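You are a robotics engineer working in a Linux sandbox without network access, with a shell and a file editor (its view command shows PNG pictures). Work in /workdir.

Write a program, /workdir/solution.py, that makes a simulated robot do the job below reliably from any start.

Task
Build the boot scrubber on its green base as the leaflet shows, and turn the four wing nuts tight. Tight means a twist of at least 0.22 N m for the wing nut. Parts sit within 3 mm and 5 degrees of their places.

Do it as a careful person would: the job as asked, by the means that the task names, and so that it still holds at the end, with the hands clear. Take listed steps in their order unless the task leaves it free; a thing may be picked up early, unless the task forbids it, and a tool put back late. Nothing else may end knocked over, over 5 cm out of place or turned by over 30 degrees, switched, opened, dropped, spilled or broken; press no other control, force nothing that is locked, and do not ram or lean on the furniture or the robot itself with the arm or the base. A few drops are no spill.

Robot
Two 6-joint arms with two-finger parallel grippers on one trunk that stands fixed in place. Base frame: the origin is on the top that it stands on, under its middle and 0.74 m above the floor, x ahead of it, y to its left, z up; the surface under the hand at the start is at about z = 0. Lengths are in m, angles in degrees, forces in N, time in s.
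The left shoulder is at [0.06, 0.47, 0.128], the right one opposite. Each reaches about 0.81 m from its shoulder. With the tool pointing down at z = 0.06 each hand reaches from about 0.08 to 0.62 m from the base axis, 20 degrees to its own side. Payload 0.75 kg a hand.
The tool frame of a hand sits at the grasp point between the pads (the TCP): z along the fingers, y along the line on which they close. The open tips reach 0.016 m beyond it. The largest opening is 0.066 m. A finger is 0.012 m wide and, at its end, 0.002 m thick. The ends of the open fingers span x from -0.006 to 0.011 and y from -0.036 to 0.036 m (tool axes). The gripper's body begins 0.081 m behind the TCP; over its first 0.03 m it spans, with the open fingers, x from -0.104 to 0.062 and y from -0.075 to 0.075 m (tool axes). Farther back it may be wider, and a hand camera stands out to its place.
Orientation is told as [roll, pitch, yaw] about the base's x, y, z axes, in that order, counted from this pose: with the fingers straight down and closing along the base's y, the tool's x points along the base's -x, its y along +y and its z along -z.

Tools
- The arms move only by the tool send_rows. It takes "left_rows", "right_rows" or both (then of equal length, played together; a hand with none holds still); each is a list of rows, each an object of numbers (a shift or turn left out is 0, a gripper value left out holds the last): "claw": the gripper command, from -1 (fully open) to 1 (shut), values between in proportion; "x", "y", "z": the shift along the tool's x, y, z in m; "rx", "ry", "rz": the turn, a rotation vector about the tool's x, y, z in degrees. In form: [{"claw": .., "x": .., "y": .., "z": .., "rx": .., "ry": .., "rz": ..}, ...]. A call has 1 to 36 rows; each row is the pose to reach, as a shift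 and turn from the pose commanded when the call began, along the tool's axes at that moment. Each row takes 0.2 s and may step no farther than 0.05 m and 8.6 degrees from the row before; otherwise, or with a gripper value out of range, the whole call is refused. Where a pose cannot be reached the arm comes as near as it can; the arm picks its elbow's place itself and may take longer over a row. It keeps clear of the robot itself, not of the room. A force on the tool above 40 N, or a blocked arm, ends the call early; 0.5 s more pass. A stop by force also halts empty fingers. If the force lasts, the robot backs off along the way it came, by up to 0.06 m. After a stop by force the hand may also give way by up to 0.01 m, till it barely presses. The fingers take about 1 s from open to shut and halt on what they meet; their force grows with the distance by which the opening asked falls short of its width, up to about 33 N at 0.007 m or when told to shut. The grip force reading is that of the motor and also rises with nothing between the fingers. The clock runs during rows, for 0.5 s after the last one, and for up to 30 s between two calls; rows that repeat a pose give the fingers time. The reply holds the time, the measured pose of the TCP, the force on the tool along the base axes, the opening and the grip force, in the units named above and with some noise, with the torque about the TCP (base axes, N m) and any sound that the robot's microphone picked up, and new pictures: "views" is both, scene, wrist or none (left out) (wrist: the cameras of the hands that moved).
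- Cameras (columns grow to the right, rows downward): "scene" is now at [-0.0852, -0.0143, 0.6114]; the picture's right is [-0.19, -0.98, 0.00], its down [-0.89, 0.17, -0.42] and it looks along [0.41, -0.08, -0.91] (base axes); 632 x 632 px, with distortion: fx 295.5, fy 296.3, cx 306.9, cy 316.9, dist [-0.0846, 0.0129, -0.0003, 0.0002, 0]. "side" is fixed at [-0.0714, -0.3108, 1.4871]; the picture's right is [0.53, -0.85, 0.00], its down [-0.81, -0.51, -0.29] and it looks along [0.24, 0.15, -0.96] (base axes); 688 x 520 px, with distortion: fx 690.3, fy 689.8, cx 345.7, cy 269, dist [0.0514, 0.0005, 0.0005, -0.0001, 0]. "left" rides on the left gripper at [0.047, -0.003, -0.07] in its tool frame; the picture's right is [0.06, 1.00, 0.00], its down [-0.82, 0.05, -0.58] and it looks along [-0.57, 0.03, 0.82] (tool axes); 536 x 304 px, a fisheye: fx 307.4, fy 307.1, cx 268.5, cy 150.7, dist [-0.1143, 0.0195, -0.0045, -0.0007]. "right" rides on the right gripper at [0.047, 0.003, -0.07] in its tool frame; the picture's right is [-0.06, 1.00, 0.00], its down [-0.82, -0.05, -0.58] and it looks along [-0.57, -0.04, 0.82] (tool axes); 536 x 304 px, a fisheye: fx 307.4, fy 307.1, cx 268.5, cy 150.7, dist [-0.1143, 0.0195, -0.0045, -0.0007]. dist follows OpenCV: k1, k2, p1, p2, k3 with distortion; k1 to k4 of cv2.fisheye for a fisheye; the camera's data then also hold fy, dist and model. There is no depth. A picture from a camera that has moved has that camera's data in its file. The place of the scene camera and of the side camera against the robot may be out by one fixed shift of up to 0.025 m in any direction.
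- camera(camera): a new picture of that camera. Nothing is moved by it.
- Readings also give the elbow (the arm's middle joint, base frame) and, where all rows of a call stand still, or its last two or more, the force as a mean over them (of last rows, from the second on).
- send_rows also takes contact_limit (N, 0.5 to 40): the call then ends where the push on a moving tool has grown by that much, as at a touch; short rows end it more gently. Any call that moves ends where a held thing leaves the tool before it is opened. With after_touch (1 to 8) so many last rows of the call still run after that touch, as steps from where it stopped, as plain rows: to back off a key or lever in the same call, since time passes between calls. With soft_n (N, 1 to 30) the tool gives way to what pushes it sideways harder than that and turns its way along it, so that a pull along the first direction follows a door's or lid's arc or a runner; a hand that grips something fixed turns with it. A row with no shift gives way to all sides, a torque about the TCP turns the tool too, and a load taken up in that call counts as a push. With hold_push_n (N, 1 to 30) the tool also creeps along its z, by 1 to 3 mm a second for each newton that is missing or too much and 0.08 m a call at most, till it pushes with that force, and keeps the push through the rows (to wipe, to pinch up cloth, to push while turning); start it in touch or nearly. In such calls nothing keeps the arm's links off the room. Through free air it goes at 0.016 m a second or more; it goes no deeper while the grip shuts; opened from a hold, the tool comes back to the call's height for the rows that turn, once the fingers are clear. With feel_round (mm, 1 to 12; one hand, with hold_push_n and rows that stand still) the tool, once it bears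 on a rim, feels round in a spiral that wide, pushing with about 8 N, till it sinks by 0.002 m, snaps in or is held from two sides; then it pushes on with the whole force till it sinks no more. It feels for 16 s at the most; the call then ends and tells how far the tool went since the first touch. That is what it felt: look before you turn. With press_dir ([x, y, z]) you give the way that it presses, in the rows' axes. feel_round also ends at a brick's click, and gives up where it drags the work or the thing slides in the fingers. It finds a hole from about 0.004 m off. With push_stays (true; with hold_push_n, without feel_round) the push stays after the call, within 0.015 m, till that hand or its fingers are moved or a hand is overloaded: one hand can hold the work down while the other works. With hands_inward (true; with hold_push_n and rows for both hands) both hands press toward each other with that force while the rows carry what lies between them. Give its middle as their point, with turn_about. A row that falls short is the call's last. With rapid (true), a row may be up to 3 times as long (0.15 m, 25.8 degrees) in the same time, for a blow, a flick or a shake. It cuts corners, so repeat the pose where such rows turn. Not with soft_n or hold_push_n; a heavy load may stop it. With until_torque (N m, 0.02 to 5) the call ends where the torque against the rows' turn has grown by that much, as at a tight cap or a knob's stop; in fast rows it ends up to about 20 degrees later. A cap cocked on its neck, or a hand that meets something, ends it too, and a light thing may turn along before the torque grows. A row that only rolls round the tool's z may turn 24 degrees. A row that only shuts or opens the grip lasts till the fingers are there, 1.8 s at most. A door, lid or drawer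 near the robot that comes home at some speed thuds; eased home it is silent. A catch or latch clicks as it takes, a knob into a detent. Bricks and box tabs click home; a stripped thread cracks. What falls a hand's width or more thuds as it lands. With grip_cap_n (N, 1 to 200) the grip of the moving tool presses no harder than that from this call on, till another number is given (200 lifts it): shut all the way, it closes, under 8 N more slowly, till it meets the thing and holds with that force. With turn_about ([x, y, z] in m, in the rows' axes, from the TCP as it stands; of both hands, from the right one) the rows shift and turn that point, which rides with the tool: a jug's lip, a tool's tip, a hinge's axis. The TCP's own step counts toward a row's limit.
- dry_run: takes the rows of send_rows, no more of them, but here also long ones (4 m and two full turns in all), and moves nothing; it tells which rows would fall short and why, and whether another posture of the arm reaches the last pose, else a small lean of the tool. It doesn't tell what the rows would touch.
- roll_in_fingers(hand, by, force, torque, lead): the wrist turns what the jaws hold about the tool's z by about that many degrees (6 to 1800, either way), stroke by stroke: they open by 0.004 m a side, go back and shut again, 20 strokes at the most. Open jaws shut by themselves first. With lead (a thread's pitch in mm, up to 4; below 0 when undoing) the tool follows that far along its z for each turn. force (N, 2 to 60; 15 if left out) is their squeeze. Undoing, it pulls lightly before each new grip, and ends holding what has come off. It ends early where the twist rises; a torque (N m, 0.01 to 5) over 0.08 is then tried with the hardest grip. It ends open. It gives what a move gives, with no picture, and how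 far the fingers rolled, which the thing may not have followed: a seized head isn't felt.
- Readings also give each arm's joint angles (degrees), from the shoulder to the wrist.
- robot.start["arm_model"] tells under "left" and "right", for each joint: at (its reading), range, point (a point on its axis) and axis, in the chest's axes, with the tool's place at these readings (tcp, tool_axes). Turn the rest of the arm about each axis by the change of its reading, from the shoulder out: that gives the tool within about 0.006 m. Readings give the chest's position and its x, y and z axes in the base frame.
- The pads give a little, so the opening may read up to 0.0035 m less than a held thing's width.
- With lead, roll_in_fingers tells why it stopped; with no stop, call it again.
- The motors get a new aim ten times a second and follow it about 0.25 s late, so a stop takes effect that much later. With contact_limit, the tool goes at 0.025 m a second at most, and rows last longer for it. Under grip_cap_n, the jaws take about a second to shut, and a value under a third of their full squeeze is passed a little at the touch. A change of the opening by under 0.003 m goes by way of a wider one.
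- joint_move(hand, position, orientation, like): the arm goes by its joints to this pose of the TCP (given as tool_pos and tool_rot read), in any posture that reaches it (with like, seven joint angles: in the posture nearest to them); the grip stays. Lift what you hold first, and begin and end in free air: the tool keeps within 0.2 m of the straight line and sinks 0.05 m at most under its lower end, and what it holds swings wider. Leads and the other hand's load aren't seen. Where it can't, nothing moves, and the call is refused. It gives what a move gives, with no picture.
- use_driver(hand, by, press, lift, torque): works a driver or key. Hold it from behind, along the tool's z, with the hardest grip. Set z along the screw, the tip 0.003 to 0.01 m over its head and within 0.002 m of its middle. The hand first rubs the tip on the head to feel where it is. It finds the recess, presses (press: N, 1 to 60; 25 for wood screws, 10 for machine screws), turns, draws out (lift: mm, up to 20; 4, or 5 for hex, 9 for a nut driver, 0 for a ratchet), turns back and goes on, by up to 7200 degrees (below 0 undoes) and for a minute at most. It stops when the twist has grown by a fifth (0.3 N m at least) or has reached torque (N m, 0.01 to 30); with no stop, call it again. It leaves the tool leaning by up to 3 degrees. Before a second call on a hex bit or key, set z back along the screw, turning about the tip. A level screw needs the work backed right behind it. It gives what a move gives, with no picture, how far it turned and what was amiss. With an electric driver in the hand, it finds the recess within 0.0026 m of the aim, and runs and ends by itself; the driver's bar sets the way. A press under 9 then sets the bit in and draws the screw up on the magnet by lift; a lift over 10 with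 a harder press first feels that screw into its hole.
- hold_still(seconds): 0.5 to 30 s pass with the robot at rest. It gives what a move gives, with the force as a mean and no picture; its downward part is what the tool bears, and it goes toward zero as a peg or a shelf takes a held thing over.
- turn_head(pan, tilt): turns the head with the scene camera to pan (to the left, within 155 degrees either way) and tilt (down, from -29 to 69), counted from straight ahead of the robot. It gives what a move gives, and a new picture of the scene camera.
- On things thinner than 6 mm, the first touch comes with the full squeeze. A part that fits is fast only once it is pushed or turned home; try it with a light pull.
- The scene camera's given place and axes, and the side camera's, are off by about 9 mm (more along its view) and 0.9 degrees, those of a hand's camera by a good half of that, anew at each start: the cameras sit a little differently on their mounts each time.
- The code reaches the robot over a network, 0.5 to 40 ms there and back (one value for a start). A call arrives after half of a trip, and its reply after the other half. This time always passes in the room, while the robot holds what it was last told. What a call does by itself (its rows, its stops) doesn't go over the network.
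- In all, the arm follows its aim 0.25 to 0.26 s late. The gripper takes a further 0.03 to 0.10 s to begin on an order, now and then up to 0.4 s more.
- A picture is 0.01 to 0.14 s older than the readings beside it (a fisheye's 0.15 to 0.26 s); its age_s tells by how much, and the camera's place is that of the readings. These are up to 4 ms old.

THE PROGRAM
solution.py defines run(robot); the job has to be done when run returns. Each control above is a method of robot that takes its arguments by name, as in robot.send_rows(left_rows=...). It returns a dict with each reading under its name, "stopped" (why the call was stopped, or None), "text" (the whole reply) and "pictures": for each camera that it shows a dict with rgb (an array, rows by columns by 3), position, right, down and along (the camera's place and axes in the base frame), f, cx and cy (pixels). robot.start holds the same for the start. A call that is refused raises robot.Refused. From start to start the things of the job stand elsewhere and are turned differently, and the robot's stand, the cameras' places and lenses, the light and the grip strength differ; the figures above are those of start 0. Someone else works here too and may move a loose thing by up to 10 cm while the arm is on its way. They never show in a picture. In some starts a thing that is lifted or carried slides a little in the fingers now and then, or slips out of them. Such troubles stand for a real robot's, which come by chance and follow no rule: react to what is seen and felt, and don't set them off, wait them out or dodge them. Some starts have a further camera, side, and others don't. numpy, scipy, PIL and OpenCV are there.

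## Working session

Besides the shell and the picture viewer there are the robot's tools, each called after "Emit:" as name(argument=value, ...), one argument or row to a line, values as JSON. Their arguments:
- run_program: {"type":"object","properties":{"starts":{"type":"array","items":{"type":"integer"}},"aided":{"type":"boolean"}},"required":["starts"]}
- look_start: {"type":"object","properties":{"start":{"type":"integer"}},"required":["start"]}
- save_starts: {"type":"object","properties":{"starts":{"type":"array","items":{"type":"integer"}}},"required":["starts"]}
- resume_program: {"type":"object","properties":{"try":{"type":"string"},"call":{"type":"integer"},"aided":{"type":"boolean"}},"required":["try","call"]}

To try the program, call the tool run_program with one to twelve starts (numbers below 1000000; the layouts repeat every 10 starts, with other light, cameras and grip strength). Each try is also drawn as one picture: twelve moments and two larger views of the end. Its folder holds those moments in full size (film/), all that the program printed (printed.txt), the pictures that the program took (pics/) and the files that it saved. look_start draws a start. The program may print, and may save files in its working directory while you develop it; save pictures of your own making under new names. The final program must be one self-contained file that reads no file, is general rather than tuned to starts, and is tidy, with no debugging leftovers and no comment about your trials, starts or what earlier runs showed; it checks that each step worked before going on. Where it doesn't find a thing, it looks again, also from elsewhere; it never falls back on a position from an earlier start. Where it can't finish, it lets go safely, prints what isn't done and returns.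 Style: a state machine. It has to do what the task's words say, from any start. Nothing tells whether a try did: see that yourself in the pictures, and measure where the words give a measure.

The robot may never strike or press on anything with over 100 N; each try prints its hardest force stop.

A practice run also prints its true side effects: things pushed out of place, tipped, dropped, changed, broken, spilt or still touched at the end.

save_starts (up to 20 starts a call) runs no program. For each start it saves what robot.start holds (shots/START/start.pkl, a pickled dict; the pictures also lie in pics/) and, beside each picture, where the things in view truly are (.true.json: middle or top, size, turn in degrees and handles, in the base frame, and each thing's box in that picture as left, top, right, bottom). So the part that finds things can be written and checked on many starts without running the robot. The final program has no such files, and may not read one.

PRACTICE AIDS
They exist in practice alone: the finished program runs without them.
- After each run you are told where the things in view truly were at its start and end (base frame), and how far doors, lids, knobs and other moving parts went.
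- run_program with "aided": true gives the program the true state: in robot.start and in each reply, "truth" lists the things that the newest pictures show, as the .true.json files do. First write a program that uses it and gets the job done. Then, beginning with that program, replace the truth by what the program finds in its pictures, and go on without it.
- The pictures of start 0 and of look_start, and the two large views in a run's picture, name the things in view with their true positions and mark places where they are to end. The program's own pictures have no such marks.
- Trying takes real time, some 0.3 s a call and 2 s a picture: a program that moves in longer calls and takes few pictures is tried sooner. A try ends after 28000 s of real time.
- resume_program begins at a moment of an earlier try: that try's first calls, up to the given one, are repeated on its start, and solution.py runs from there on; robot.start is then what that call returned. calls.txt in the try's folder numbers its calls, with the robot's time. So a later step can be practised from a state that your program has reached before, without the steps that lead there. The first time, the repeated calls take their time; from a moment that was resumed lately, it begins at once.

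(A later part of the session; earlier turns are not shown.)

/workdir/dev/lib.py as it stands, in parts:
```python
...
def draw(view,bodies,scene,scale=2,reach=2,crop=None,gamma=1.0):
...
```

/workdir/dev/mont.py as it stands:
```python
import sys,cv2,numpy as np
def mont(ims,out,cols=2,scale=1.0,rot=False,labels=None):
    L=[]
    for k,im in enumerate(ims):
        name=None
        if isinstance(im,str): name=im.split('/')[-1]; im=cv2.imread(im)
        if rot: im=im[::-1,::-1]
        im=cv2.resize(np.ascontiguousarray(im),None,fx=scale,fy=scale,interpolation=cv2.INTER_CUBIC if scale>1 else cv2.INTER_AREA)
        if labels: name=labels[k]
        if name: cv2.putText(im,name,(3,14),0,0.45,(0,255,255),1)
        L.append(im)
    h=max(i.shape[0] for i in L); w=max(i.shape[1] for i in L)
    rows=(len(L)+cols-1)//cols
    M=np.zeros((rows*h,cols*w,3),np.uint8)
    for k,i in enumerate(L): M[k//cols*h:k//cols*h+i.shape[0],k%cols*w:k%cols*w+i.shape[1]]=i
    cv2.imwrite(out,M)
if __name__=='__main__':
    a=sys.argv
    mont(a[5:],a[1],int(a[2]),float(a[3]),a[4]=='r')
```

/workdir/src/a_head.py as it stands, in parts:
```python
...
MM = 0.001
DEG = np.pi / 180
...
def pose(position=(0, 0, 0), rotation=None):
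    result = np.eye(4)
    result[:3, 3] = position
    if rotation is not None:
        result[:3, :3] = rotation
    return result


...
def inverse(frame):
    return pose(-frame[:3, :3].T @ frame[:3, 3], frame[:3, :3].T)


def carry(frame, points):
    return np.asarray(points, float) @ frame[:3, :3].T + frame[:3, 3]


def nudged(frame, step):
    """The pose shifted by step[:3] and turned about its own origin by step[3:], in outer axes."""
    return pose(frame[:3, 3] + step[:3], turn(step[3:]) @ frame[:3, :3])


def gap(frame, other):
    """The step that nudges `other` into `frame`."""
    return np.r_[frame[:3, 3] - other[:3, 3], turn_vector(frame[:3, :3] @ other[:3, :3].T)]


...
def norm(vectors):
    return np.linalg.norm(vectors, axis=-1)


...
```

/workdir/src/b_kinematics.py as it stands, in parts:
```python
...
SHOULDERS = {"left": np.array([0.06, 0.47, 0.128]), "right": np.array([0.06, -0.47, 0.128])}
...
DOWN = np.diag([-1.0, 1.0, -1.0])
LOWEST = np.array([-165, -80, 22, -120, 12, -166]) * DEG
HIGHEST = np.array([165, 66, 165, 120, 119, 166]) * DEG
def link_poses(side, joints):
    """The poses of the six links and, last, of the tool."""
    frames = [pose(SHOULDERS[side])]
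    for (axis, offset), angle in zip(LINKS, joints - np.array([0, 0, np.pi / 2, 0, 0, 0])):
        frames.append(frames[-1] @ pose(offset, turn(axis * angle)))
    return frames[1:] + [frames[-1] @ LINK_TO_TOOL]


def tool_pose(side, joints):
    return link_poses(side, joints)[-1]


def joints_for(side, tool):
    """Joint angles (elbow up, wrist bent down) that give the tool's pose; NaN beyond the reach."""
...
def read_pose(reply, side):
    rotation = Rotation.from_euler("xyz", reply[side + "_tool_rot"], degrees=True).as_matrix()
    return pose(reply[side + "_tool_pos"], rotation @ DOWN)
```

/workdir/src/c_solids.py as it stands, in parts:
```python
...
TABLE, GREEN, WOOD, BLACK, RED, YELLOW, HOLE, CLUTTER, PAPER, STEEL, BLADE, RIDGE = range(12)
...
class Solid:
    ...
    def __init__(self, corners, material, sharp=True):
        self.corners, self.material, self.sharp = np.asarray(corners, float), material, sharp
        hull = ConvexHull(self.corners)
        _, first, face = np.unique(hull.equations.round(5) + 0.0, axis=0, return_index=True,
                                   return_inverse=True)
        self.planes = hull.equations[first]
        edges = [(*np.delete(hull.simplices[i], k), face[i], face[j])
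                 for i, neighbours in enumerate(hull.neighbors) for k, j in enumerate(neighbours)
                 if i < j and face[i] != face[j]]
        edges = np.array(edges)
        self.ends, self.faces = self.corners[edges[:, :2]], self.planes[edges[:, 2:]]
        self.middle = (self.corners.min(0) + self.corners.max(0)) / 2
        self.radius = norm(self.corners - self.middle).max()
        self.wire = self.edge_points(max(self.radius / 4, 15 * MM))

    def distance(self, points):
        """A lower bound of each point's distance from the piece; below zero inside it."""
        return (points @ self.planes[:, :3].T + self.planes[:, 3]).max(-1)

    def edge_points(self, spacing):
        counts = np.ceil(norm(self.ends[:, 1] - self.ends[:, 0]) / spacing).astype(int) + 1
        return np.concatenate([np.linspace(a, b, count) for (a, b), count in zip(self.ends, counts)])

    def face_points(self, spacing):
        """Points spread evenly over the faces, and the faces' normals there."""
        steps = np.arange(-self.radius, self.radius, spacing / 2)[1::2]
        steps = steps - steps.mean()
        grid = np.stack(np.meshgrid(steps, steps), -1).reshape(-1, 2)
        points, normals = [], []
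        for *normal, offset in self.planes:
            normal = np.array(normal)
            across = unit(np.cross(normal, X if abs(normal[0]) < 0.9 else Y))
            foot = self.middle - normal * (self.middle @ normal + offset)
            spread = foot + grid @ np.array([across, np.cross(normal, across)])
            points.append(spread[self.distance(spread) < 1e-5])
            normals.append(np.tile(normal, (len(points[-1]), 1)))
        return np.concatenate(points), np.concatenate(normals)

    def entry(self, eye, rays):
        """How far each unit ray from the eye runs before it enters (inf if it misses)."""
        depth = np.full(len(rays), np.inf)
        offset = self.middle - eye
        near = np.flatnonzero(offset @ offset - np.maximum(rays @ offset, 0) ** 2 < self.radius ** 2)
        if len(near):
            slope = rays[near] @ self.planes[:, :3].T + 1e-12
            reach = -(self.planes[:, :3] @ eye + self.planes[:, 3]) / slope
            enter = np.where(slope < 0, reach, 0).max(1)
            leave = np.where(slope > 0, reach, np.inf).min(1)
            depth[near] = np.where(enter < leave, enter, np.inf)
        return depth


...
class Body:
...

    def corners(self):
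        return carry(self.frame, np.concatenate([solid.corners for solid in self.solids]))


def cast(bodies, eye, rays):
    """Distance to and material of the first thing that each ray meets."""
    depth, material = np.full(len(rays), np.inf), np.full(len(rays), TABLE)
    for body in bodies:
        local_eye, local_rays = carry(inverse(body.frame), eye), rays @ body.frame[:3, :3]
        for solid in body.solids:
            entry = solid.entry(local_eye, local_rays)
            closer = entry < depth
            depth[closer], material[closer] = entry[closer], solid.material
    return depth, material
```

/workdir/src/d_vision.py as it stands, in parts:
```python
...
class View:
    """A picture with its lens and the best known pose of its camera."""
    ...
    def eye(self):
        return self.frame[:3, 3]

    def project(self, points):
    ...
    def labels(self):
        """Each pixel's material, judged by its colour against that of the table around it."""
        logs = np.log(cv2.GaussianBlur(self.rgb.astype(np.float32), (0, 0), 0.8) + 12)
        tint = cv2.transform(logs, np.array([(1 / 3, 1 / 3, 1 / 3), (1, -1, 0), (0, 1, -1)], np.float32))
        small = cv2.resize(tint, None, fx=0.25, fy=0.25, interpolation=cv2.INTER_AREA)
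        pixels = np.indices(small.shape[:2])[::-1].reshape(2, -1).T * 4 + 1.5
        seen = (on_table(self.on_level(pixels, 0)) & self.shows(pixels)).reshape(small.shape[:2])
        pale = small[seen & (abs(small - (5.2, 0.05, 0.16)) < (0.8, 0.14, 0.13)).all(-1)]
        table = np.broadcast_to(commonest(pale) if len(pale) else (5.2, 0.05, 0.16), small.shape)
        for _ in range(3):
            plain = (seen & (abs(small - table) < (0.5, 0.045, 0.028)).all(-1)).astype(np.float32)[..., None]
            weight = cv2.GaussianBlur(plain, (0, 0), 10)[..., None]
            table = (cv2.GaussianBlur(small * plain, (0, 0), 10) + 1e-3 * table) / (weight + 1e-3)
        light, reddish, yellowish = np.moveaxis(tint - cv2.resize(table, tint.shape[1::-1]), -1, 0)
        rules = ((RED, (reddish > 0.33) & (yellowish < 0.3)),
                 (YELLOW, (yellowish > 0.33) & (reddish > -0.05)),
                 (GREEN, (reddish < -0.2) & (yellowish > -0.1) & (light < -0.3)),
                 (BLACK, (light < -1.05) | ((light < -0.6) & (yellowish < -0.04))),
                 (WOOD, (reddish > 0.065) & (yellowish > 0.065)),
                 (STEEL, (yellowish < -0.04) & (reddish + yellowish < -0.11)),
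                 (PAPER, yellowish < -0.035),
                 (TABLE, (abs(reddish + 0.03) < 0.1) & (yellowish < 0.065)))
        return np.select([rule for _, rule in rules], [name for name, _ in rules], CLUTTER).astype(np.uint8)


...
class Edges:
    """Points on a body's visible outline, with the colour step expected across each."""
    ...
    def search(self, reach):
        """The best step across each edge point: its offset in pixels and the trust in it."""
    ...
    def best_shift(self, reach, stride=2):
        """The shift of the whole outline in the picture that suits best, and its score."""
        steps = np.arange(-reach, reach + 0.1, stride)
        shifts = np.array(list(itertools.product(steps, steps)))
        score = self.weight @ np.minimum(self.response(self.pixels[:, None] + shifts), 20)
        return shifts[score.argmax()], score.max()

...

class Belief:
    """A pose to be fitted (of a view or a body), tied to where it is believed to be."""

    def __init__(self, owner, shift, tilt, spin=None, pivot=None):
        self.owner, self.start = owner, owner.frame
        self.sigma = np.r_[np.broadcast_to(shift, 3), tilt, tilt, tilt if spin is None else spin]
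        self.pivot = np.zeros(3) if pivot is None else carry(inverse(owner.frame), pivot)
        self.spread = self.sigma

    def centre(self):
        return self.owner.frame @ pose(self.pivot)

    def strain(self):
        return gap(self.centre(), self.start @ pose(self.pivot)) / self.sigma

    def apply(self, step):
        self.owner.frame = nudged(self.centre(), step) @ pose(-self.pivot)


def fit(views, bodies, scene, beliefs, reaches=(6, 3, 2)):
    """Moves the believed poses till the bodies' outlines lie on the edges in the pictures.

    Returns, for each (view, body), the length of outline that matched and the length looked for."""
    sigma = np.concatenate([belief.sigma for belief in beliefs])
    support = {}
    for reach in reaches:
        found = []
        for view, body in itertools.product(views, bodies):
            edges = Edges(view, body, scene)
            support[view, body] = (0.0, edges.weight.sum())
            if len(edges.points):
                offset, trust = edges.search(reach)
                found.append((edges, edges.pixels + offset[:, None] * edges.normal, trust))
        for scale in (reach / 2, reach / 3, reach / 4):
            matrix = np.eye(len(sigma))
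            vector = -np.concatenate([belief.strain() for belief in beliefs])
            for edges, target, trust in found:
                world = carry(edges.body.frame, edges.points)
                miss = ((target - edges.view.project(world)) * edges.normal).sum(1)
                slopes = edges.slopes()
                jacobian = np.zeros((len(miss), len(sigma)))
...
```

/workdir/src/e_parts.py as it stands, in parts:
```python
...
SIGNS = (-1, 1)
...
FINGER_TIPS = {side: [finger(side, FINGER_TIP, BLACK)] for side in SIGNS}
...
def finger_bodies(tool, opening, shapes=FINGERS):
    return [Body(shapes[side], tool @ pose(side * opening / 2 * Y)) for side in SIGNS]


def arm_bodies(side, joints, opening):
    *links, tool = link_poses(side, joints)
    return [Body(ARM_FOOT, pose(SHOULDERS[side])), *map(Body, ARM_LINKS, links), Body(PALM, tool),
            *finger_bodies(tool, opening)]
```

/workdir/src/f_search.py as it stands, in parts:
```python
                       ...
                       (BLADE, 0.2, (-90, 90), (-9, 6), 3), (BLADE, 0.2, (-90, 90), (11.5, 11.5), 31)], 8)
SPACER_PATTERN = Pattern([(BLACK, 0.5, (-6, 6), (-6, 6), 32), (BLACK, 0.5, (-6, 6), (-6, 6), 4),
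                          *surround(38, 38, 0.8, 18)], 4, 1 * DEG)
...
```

View /workdir/v/m.png

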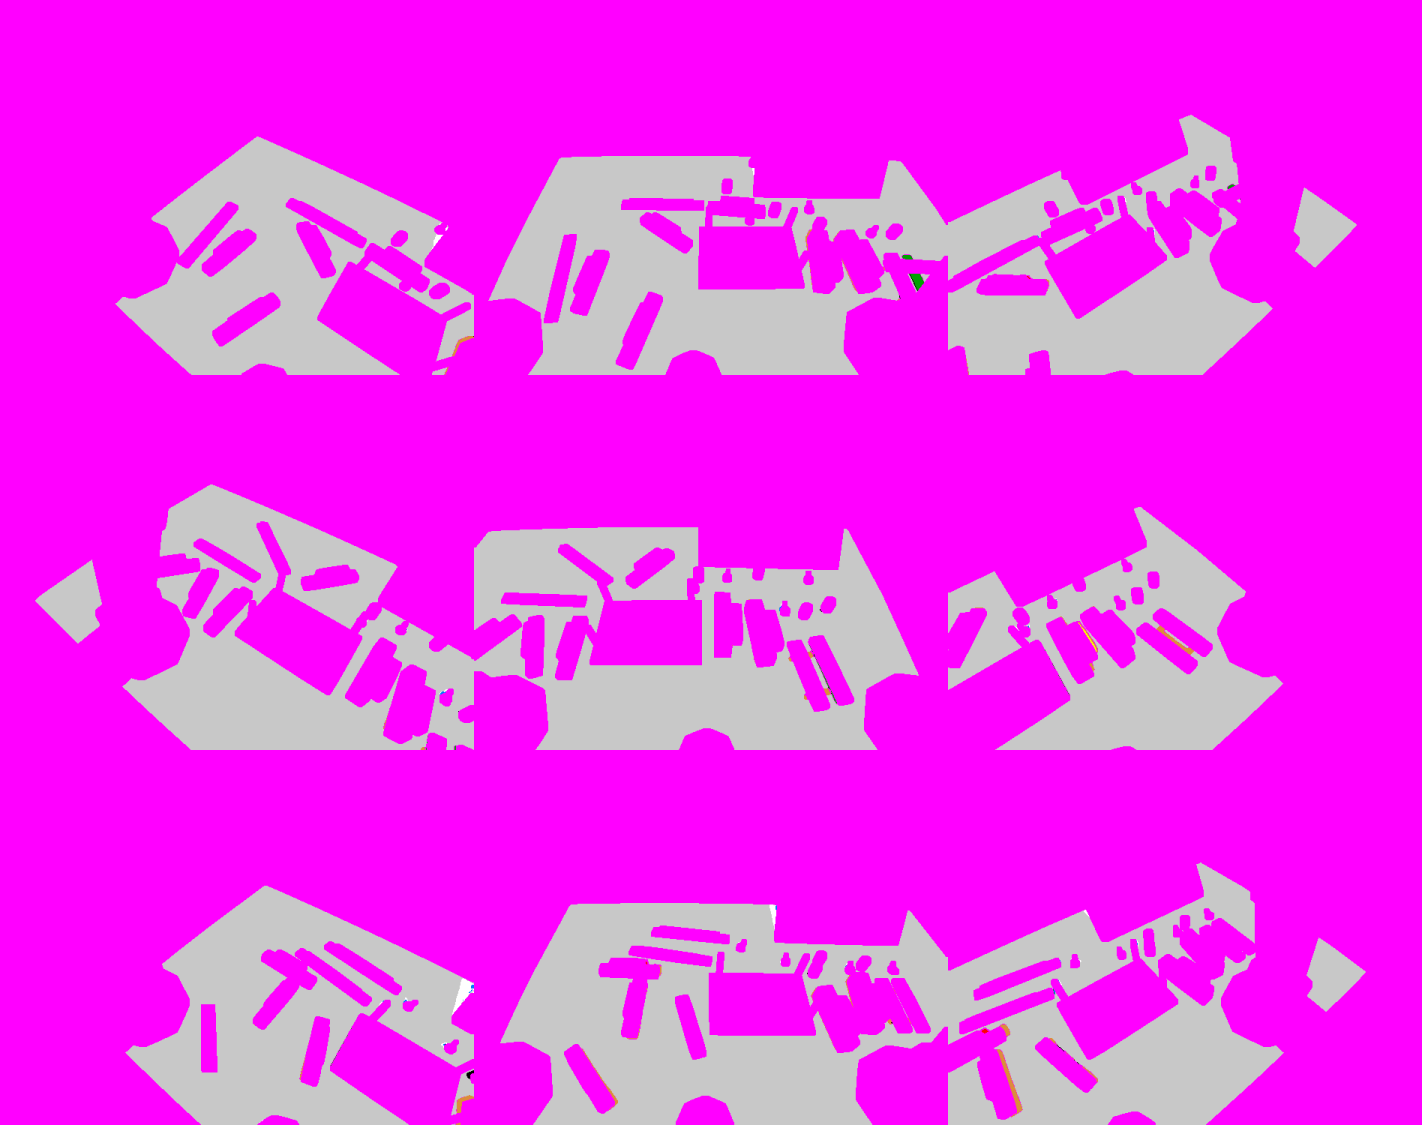

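```bash
cd /workdir; python3 - <<'E'
s=open('src/c_solids.py').read()
s=s.replace("self.wire = self.edge_points(max(self.radius / 4, 15 * MM))","self.wire = np.unique(self.edge_points(10 * MM).round(6), axis=0)")
a=s.index("    def face_points"); b=s.index("    def entry")
s=s[:a]+s[b:]
s=s.replace('''    def corners(self):
        return carry(self.frame, np.concatenate([solid.corners for solid in self.solids]))
''','''    def corners(self):
        return carry(self.frame, np.concatenate([solid.corners for solid in self.solids]))


class Crowd:
    """Bodies that stand still, made ready for asking how near others come to them."""

    def __init__(self, bodies):
        self.pieces = [(solid, inverse(body.frame), carry(body.frame, solid.wire))
                       for body in bodies for solid in body.solids if solid.material not in (HOLE, RIDGE)]
        self.lows = np.array([wire.min(0) for _, _, wire in self.pieces]).reshape(-1, 3)
        self.highs = np.array([wire.max(0) for _, _, wire in self.pieces]).reshape(-1, 3)

    def clearance(self, bodies, enough=0.03):
        """The least distance of the bodies from the crowd, or `enough` if it is more."""
        for solid, back, wire in Crowd(bodies).pieces:
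            apart = np.maximum(self.lows - wire.max(0), wire.min(0) - self.highs).max(1)
            for i in np.flatnonzero(apart < max(enough, 0)):
                other, other_back, other_wire = self.pieces[i]
                enough = min(enough, other.distance(carry(other_back, wire)).min(),
                             solid.distance(carry(back, other_wire)).min())
        return enough
''')
open('src/c_solids.py','w').write(s)

s=open('src/d_vision.py').read()
s=s.replace("(TABLE, (abs(reddish + 0.03) < 0.1) & (yellowish < 0.065)))","(TABLE, (abs(reddish + 0.03) < 0.1) & (yellowish < 0.065) & (light > -0.6)))")
a=s.index("class Belief"); 
s=s[:a]+'''class Belief:
    """A pose to be fitted, shared by views or bodies and tied to where it is believed to be.

    The doubt is given along and about the axes of `pivot`, a pose that rides with the owners."""

    def __init__(self, owners, shift, tilt, pivot=None):
        self.owners = owners
        self.start = self.pivot = owners[0].frame if pivot is None else pivot
        self.sigma = np.r_[np.broadcast_to(shift, 3), np.broadcast_to(tilt, 3)]
        self.covariance = np.diag(self.sigma ** 2)

    def strain(self):
        return gap(inverse(self.start) @ self.pivot, pose()) / self.sigma

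    def apply(self, step):
        moved = self.pivot @ nudged(pose(), step)
        for owner in self.owners:
            owner.frame = moved @ inverse(self.pivot) @ owner.frame
        self.pivot = moved


def fit(sightings, beliefs, reaches=(6, 3, 2)):
    """Moves the believed poses till the outlines of (view, body, scene) lie on the pictures' edges.

    Returns, for each sighting, the length of outline that matched and the length looked for."""
    sigma = np.concatenate([belief.sigma for belief in beliefs])
    support = np.zeros((len(sightings), 2))
    for reach in reaches:
        found = []
        for index, sighting in enumerate(sightings):
            edges = Edges(*sighting)
            support[index] = 0, edges.weight.sum()
            if len(edges.points):
                offset, trust = edges.search(reach)
                found.append((index, edges, edges.pixels + offset[:, None] * edges.normal, trust, edges.slopes()))
        for scale in (reach / 2, reach / 3, reach / 4):
            matrix = np.eye(len(sigma))
            vector = -np.concatenate([belief.strain() for belief in beliefs])
            for index, edges, target, trust, slopes in found:
                world = carry(edges.body.frame, edges.points)
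                miss = ((target - edges.view.project(world)) * edges.normal).sum(1)
                jacobian = np.zeros((len(miss), len(sigma)))
                for i, belief in enumerate(beliefs):
                    sign = (edges.body in belief.owners) - (edges.view in belief.owners)
                    if sign:
                        axes, lever = belief.pivot[:3, :3], np.cross(world - belief.pivot[:3, 3], slopes)
                        jacobian[:, 6 * i:6 * i + 6] = sign * np.c_[slopes @ axes, lever @ axes] * belief.sigma
                weight = edges.weight * trust / (1 + (miss / scale) ** 2) ** 2
                matrix += jacobian.T @ (jacobian * weight[:, None])
                vector += jacobian.T @ (weight * miss)
                support[index, 0] = edges.weight @ ((trust > 0.25) & (abs(miss) < 1))
            covariance = np.linalg.inv(matrix)
            step, covariance = covariance @ vector * sigma, covariance * np.outer(sigma, sigma)
            for i, belief in enumerate(beliefs):
                belief.apply(step[6 * i:6 * i + 6])
                belief.covariance = covariance[6 * i:6 * i + 6, 6 * i:6 * i + 6]
    return support


def share(support):
    """The part of the outline looked for that was found."""
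    return support[..., 0].sum() / (support[..., 1].sum() + 3)


'''
open('src/d_vision.py','w').write(s)

s=open('src/f_search.py').read()
s=s.replace("(BLACK, 0.5, (-6, 6), (-6, 6), 32), (BLACK, 0.5, (-6, 6), (-6, 6), 4)","(BLACK, 0.5, (-4, 4), (-4, 4), 28), (BLACK, 0.5, (-4, 4), (-4, 4), 6)")
open('src/f_search.py','w').write(s.rstrip()+'\n\n\n')
E
cat > src/g_arm.py <<'E'
# ---------------------------------------------------------------- driving one arm

WIDE_OPEN = 0.066
FRICTION = np.array([0.26, 0, 0, 0.15, 0.1, 0.15]) * DEG
SAG_PER_TORQUE, FRICTION_PER_SAG = 0.155 * DEG, 0.64
JOINT_SIGNS = {"left": np.array([-1, 1, 1, -1, 1, -1]), "right": np.ones(6)}


class Setback(Exception):
    """A step did not work out; the state machine decides how to go on."""


def between(start, end, fractions):
    step = gap(end, start)
    return [nudged(start, step * fraction) for fraction in fractions]


def eased(count):
    """Fractions of a way that start and end gently."""
    return (1 - np.cos(np.linspace(0, np.pi, int(np.ceil(count * np.pi / 2)) + 2)[1:])) / 2


class Arm:
    """Knows where an arm truly is, and brings it to a pose in spite of its soft joints."""

    def __init__(self, robot, side):
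        self.robot, self.side = robot, side
        self.given_mount = inverse(read_pose(robot.start, side)) @ View(robot.start["pictures"][side]).given
        self.mount, self.offsets = self.given_mount, np.zeros(6)
        self.load, self.trim = 0.0, np.zeros((2, 6))
        self.note(robot.start)
        self.lose_aim()

    def note(self, reply):
        self.reply, self.opening = reply, reply[self.side + "_opening"]
        self.reading = joints_for(self.side, read_pose(reply, self.side))

    def lose_aim(self):
        """After a stop the commanded pose is only known roughly."""
        self.aim, self.aim_known = self.reading + self.lag_band(self.reading).mean(0), False

    @property
    def joints(self):
        return self.reading + self.offsets

    @property
    def tool(self):
        return tool_pose(self.side, self.joints)

    def bodies(self, joints=None, opening=None):
        return arm_bodies(self.side, self.joints if joints is None else joints,
                          self.opening if opening is None else opening)

    def reaches(self, tool, margin=2 * DEG):
        reading = joints_for(self.side, tool) - self.offsets
        return bool(((reading > LOWEST + margin) & (reading < HIGHEST - margin)).all())

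    def look(self):
        view = View(self.robot.camera(camera=self.side)["pictures"][self.side])
        self.reading = joints_for(self.side, view.given @ inverse(self.given_mount))
        view.frame, view.screens = self.tool @ self.mount, finger_bodies(self.tool, self.opening)
        return view

    def lag_band(self, joints):
        """By how much the command has to lead a joint that moves down (first row) or up."""
        links = link_poses(self.side, joints)
        outward = links[0][:3, 0]
        elbow, wrist, tool = ((links[i][:3, 3] - SHOULDERS[self.side]) @ outward for i in (2, 4, 6))
        moments = 0.86 * wrist + (0.41 + self.load) * tool + np.array([0.81, -1.27 - self.load]) * elbow
        sag = np.r_[0, -SAG_PER_TORQUE * 9.81 * moments, 0, 0, 0]
        friction = FRICTION + FRICTION_PER_SAG * abs(sag)
        return sag + np.outer(SIGNS, friction) + self.trim

    def send(self, aims, opening=None, **options):
        """Sends commanded joint angles as rows. Returns why the call was stopped, if it was."""
        back = inverse(tool_pose(self.side, self.aim))
        rows = []
        for aim in aims:
            step = gap(back @ tool_pose(self.side, aim), pose()) / (1, 1, 1, DEG, DEG, DEG)
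            rows.append(dict(zip(("x", "y", "z", "rx", "ry", "rz"), map(float, step))))
        if opening is not None:
            rows[0]["claw"] = float(np.clip(1 - 2 * opening / WIDE_OPEN, -1, 1))
        self.note(self.robot.send_rows(**{self.side + "_rows": rows}, **options))
        self.aim = aims[-1]
        if self.reply["stopped"] or any("out of reach" in key for key in self.reply):
            self.lose_aim()
        return self.reply["stopped"]

    def play(self, path, opening=None, free=True, **options):
        """Follows true joint angles. A move through free air also teaches how the joints lag."""
        last, (low, high) = self.reading, self.lag_band(self.reading)
        slack = np.clip((self.aim - last - low) / np.maximum(high - low, 1e-4), 0, 1)
        aims = []
        for joints in np.array(path) - self.offsets:
            slack = np.clip(slack + (joints - last) / (0.12 * DEG), 0, 1)
            low, high = self.lag_band(joints)
            aims.append(joints + low + slack * (high - low))
            last = joints
        if np.isnan(aims).any():
            raise Setback("a pose is out of reach")
        for first in range(0, len(aims), 36):
            stopped = self.send(aims[first:first + 36], opening, **options)
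            if stopped:
                return stopped
        if free:
            short = np.clip(last - self.reading, -0.5 * DEG, 0.5 * DEG)
            self.trim = np.clip(self.trim + 0.6 * np.array([slack < 0.2, slack > 0.8]) * short, -DEG, DEG)
        return None

    def glide(self, tool, speed=0.1, **options):
        """Moves in a straight line."""
        step = gap(tool, self.tool)
        count = max(norm(step[:3]) / (0.2 * speed), norm(step[3:]) / (6.5 * DEG))
        poses = between(self.tool, tool, eased(count)) + [tool]
        return self.play([joints_for(self.side, frame) for frame in poses], **options)

    def swing(self, waypoints, **options):
        """Moves through free air by the joints."""
        if not self.aim_known:
            self.renew_aim()
        path = [self.joints]
        for joints in waypoints:
            start, change = path[-1], joints - path[-1]
            rates = np.array([jacobian(self.side, start + change * f) @ change for f in (0, 0.25, 0.5, 0.75, 1)])
            count = max(norm(rates[:, :3]).max() / 0.042, norm(rates[:, 3:]).max() / (7.2 * DEG))
            path += [start + change * fraction for fraction in eased(count)]
        return self.play(path[1:] + path[-1:], **options)

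    def renew_aim(self):
        frame = tool_pose(self.side, self.aim)
        angles = Rotation.from_matrix(frame[:3, :3] @ DOWN).as_euler("xyz", degrees=True)
        like = np.insert(self.aim * JOINT_SIGNS[self.side] / DEG, 2, 0)
        self.note(self.robot.joint_move(hand=self.side, position=frame[:3, 3].tolist(),
                                        orientation=angles.tolist(), like=like.tolist()))
        self.aim_known = not self.reply["stopped"]

    def settle(self, tool, points, tolerance, tries=4):
        """Corrects the pose till the given points of the tool's frame are near enough to their places."""
        for attempt in range(tries + 1):
            miss = carry(tool, points) - carry(self.tool, points)
            miss = norm(miss * (1, 1, 0.4)).max()
            if miss < tolerance or attempt == tries:
                return miss
            self.glide(tool, 0.01)

    def set_opening(self, opening):
        self.send([self.aim], opening)
        return self.opening


E
cd dev; cat > t20.py <<'E'
from lib import *
ims=[]
for f in sorted(glob.glob('../runs/00[56]_start2*/log.pkl')):
    L=pickle.load(open(f,'rb')); t0=time.time()
    for side in SHOULDERS:
        R=[l[2] for l in L if l[0]=='fingers']
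        r=R[0]; m0=inverse(read_pose(r,side))@View(r['pictures'][side]).given
        V=[View(r['pictures'][side],m0) for r in R]; B=[finger_bodies(pose(),r[side+'_opening'],FINGER_TIPS) for r in R]
        S=[(v,b,bs) for v,bs in zip(V,B) for b in bs]
        sh=[Edges(*s).best_shift(36)[0] for s in S]; m=np.median(sh,0)
        bel=Belief(V,(0.004,0.004,0.006),0.45*DEG)
        bel.apply(np.r_[-m/V[0].focal*0.085,0,0,0,0])
        sup=fit(S,[bel],(20,12,7,4,3,2,2))
        print(f[-10:-8],side[0],[round(r[side+'_opening'],3) for r in R],m,'%.2f'%share(sup),gap(inverse(m0)@V[0].frame,pose())*[1e3,1e3,1e3,57.3,57.3,57.3],np.sqrt(np.diag(bel.covariance))*[1e3,1e3,1e3,57.3,57.3,57.3],'%.1f'%(time.time()-t0))
        if f[-9] in '04': ims+=[draw(v,bs,bs,1,2) for v,bs in zip(V,B)]
mont(ims,'../v/m.png',3)
E
python3 t20.py
```

```text
20 l [0.046, 0.028, 0.002] [12.  6.] 0.55 [-3.148 -2.123  1.841 -0.158 -0.192 -0.301] [0.229 0.143 0.173 0.115 0.149 0.063] 0.2
20 r [0.046, 0.028, 0.002] [  4. -22.] 0.51 [-0.92   7.604 -3.06   0.091 -0.388 -0.473] [0.256 0.19  0.193 0.125 0.159 0.074] 0.4
21 l [0.046, 0.028, 0.002] [ 9. 14.] 0.60 [-2.571 -2.279 -5.325  0.314  0.344  0.818] [0.253 0.158 0.201 0.111 0.152 0.067] 0.2
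21 r [0.046, 0.028, 0.002] [11. -1.] 0.56 [-2.798  0.405 -3.148 -0.317 -0.531 -0.348] [0.26  0.156 0.213 0.11  0.158 0.061] 0.4
22 l [0.046, 0.028, 0.002] [-2.  2.] 0.56 [ 0.563 -1.33   3.767  0.066  0.041 -0.061] [0.211 0.123 0.164 0.097 0.138 0.062] 0.2
22 r [0.046, 0.028, 0.002] [ 18. -23.] 0.46 [-4.528  5.716  6.086  0.109 -0.188  0.02 ] [0.23  0.164 0.19  0.117 0.157 0.085] 0.4
23 l [0.046, 0.028, 0.002] [22.  3.] 0.61 [-6.008 -1.448  1.132 -0.349 -0.197  0.053] [0.218 0.138 0.172 0.105 0.141 0.059] 0.2
23 r [0.046, 0.028, 0.002] [-16.  -3.] 0.60 [ 4.877  0.118  7.856  0.567 -0.22   0.269] [0.193 0.11  0.142 0.09  0.132 0.047] 0.4
24 l [0.046, 0.028, 0.002] [-14.  -5.] 0.52 [ 3.78   1.626 -0.094  0.093  0.343  0.446] [0.249 0.165 0.204 0.122 0.159 0.071] 0.2
24 r [0.046, 0.028, 0.002] [ 2. -8.] 0.56 [-0.715  1.876  0.499  0.005 -0.03   0.069] [0.227 0.141 0.197 0.102 0.144 0.054] 0.4
25 l [0.046, 0.028, 0.002] [-2. 11.] 0.58 [ 0.997 -3.211  2.039 -0.096 -0.263 -0.049] [0.221 0.137 0.191 0.105 0.143 0.061] 0.2
25 r [0.046, 0.028, 0.002] [  4. -16.] 0.56 [-1.252  4.86   1.758  0.379  0.012  0.12 ] [0.207 0.134 0.176 0.098 0.134 0.053] 0.3
26 l [0.046, 0.028, 0.002] [-10.   2.] 0.59 [ 3.504  1.064 -7.161  0.045  0.118  0.024] [0.278 0.175 0.223 0.117 0.165 0.07 ] 0.2
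26 r [0.046, 0.028, 0.002] [-6. -2.] 0.62 [ 1.68  -0.338  6.475  0.37   0.063 -0.124] [0.203 0.115 0.151 0.092 0.135 0.049] 0.4
27 l [0.046, 0.028, 0.002] [6. 6.] 0.59 [-1.117 -2.314  5.196  0.005 -0.248 -0.005] [0.208 0.124 0.167 0.099 0.139 0.056] 0.2
27 r [0.046, 0.028, 0.002] [15. -2.] 0.59 [-3.997  1.461 -2.343  0.237 -0.287  0.474] [0.24  0.151 0.198 0.107 0.147 0.057] 0.4
28 l [0.046, 0.028, 0.002] [ 5. -4.] 0.59 [-1.513  1.291 -0.939  0.106 -0.014 -0.162] [0.221 0.135 0.169 0.1   0.138 0.053] 0.2
28 r [0.046, 0.028, 0.002] [ 0. -8.] 0.44 [-0.261  0.63   5.876 -0.072  0.342  0.409] [0.245 0.153 0.18  0.115 0.168 0.065] 0.4
29 l [0.046, 0.028, 0.002] [-24.  -4.] 0.58 [ 7.102  2.356 -4.301  0.132  0.356 -0.202] [0.251 0.164 0.192 0.114 0.152 0.067] 0.2
29 r [0.046, 0.028, 0.002] [-6. 17.] 0.59 [  1.962  -1.314 -17.057   0.162  -0.078   0.384] [0.32  0.208 0.243 0.132 0.175 0.076] 0.4
```

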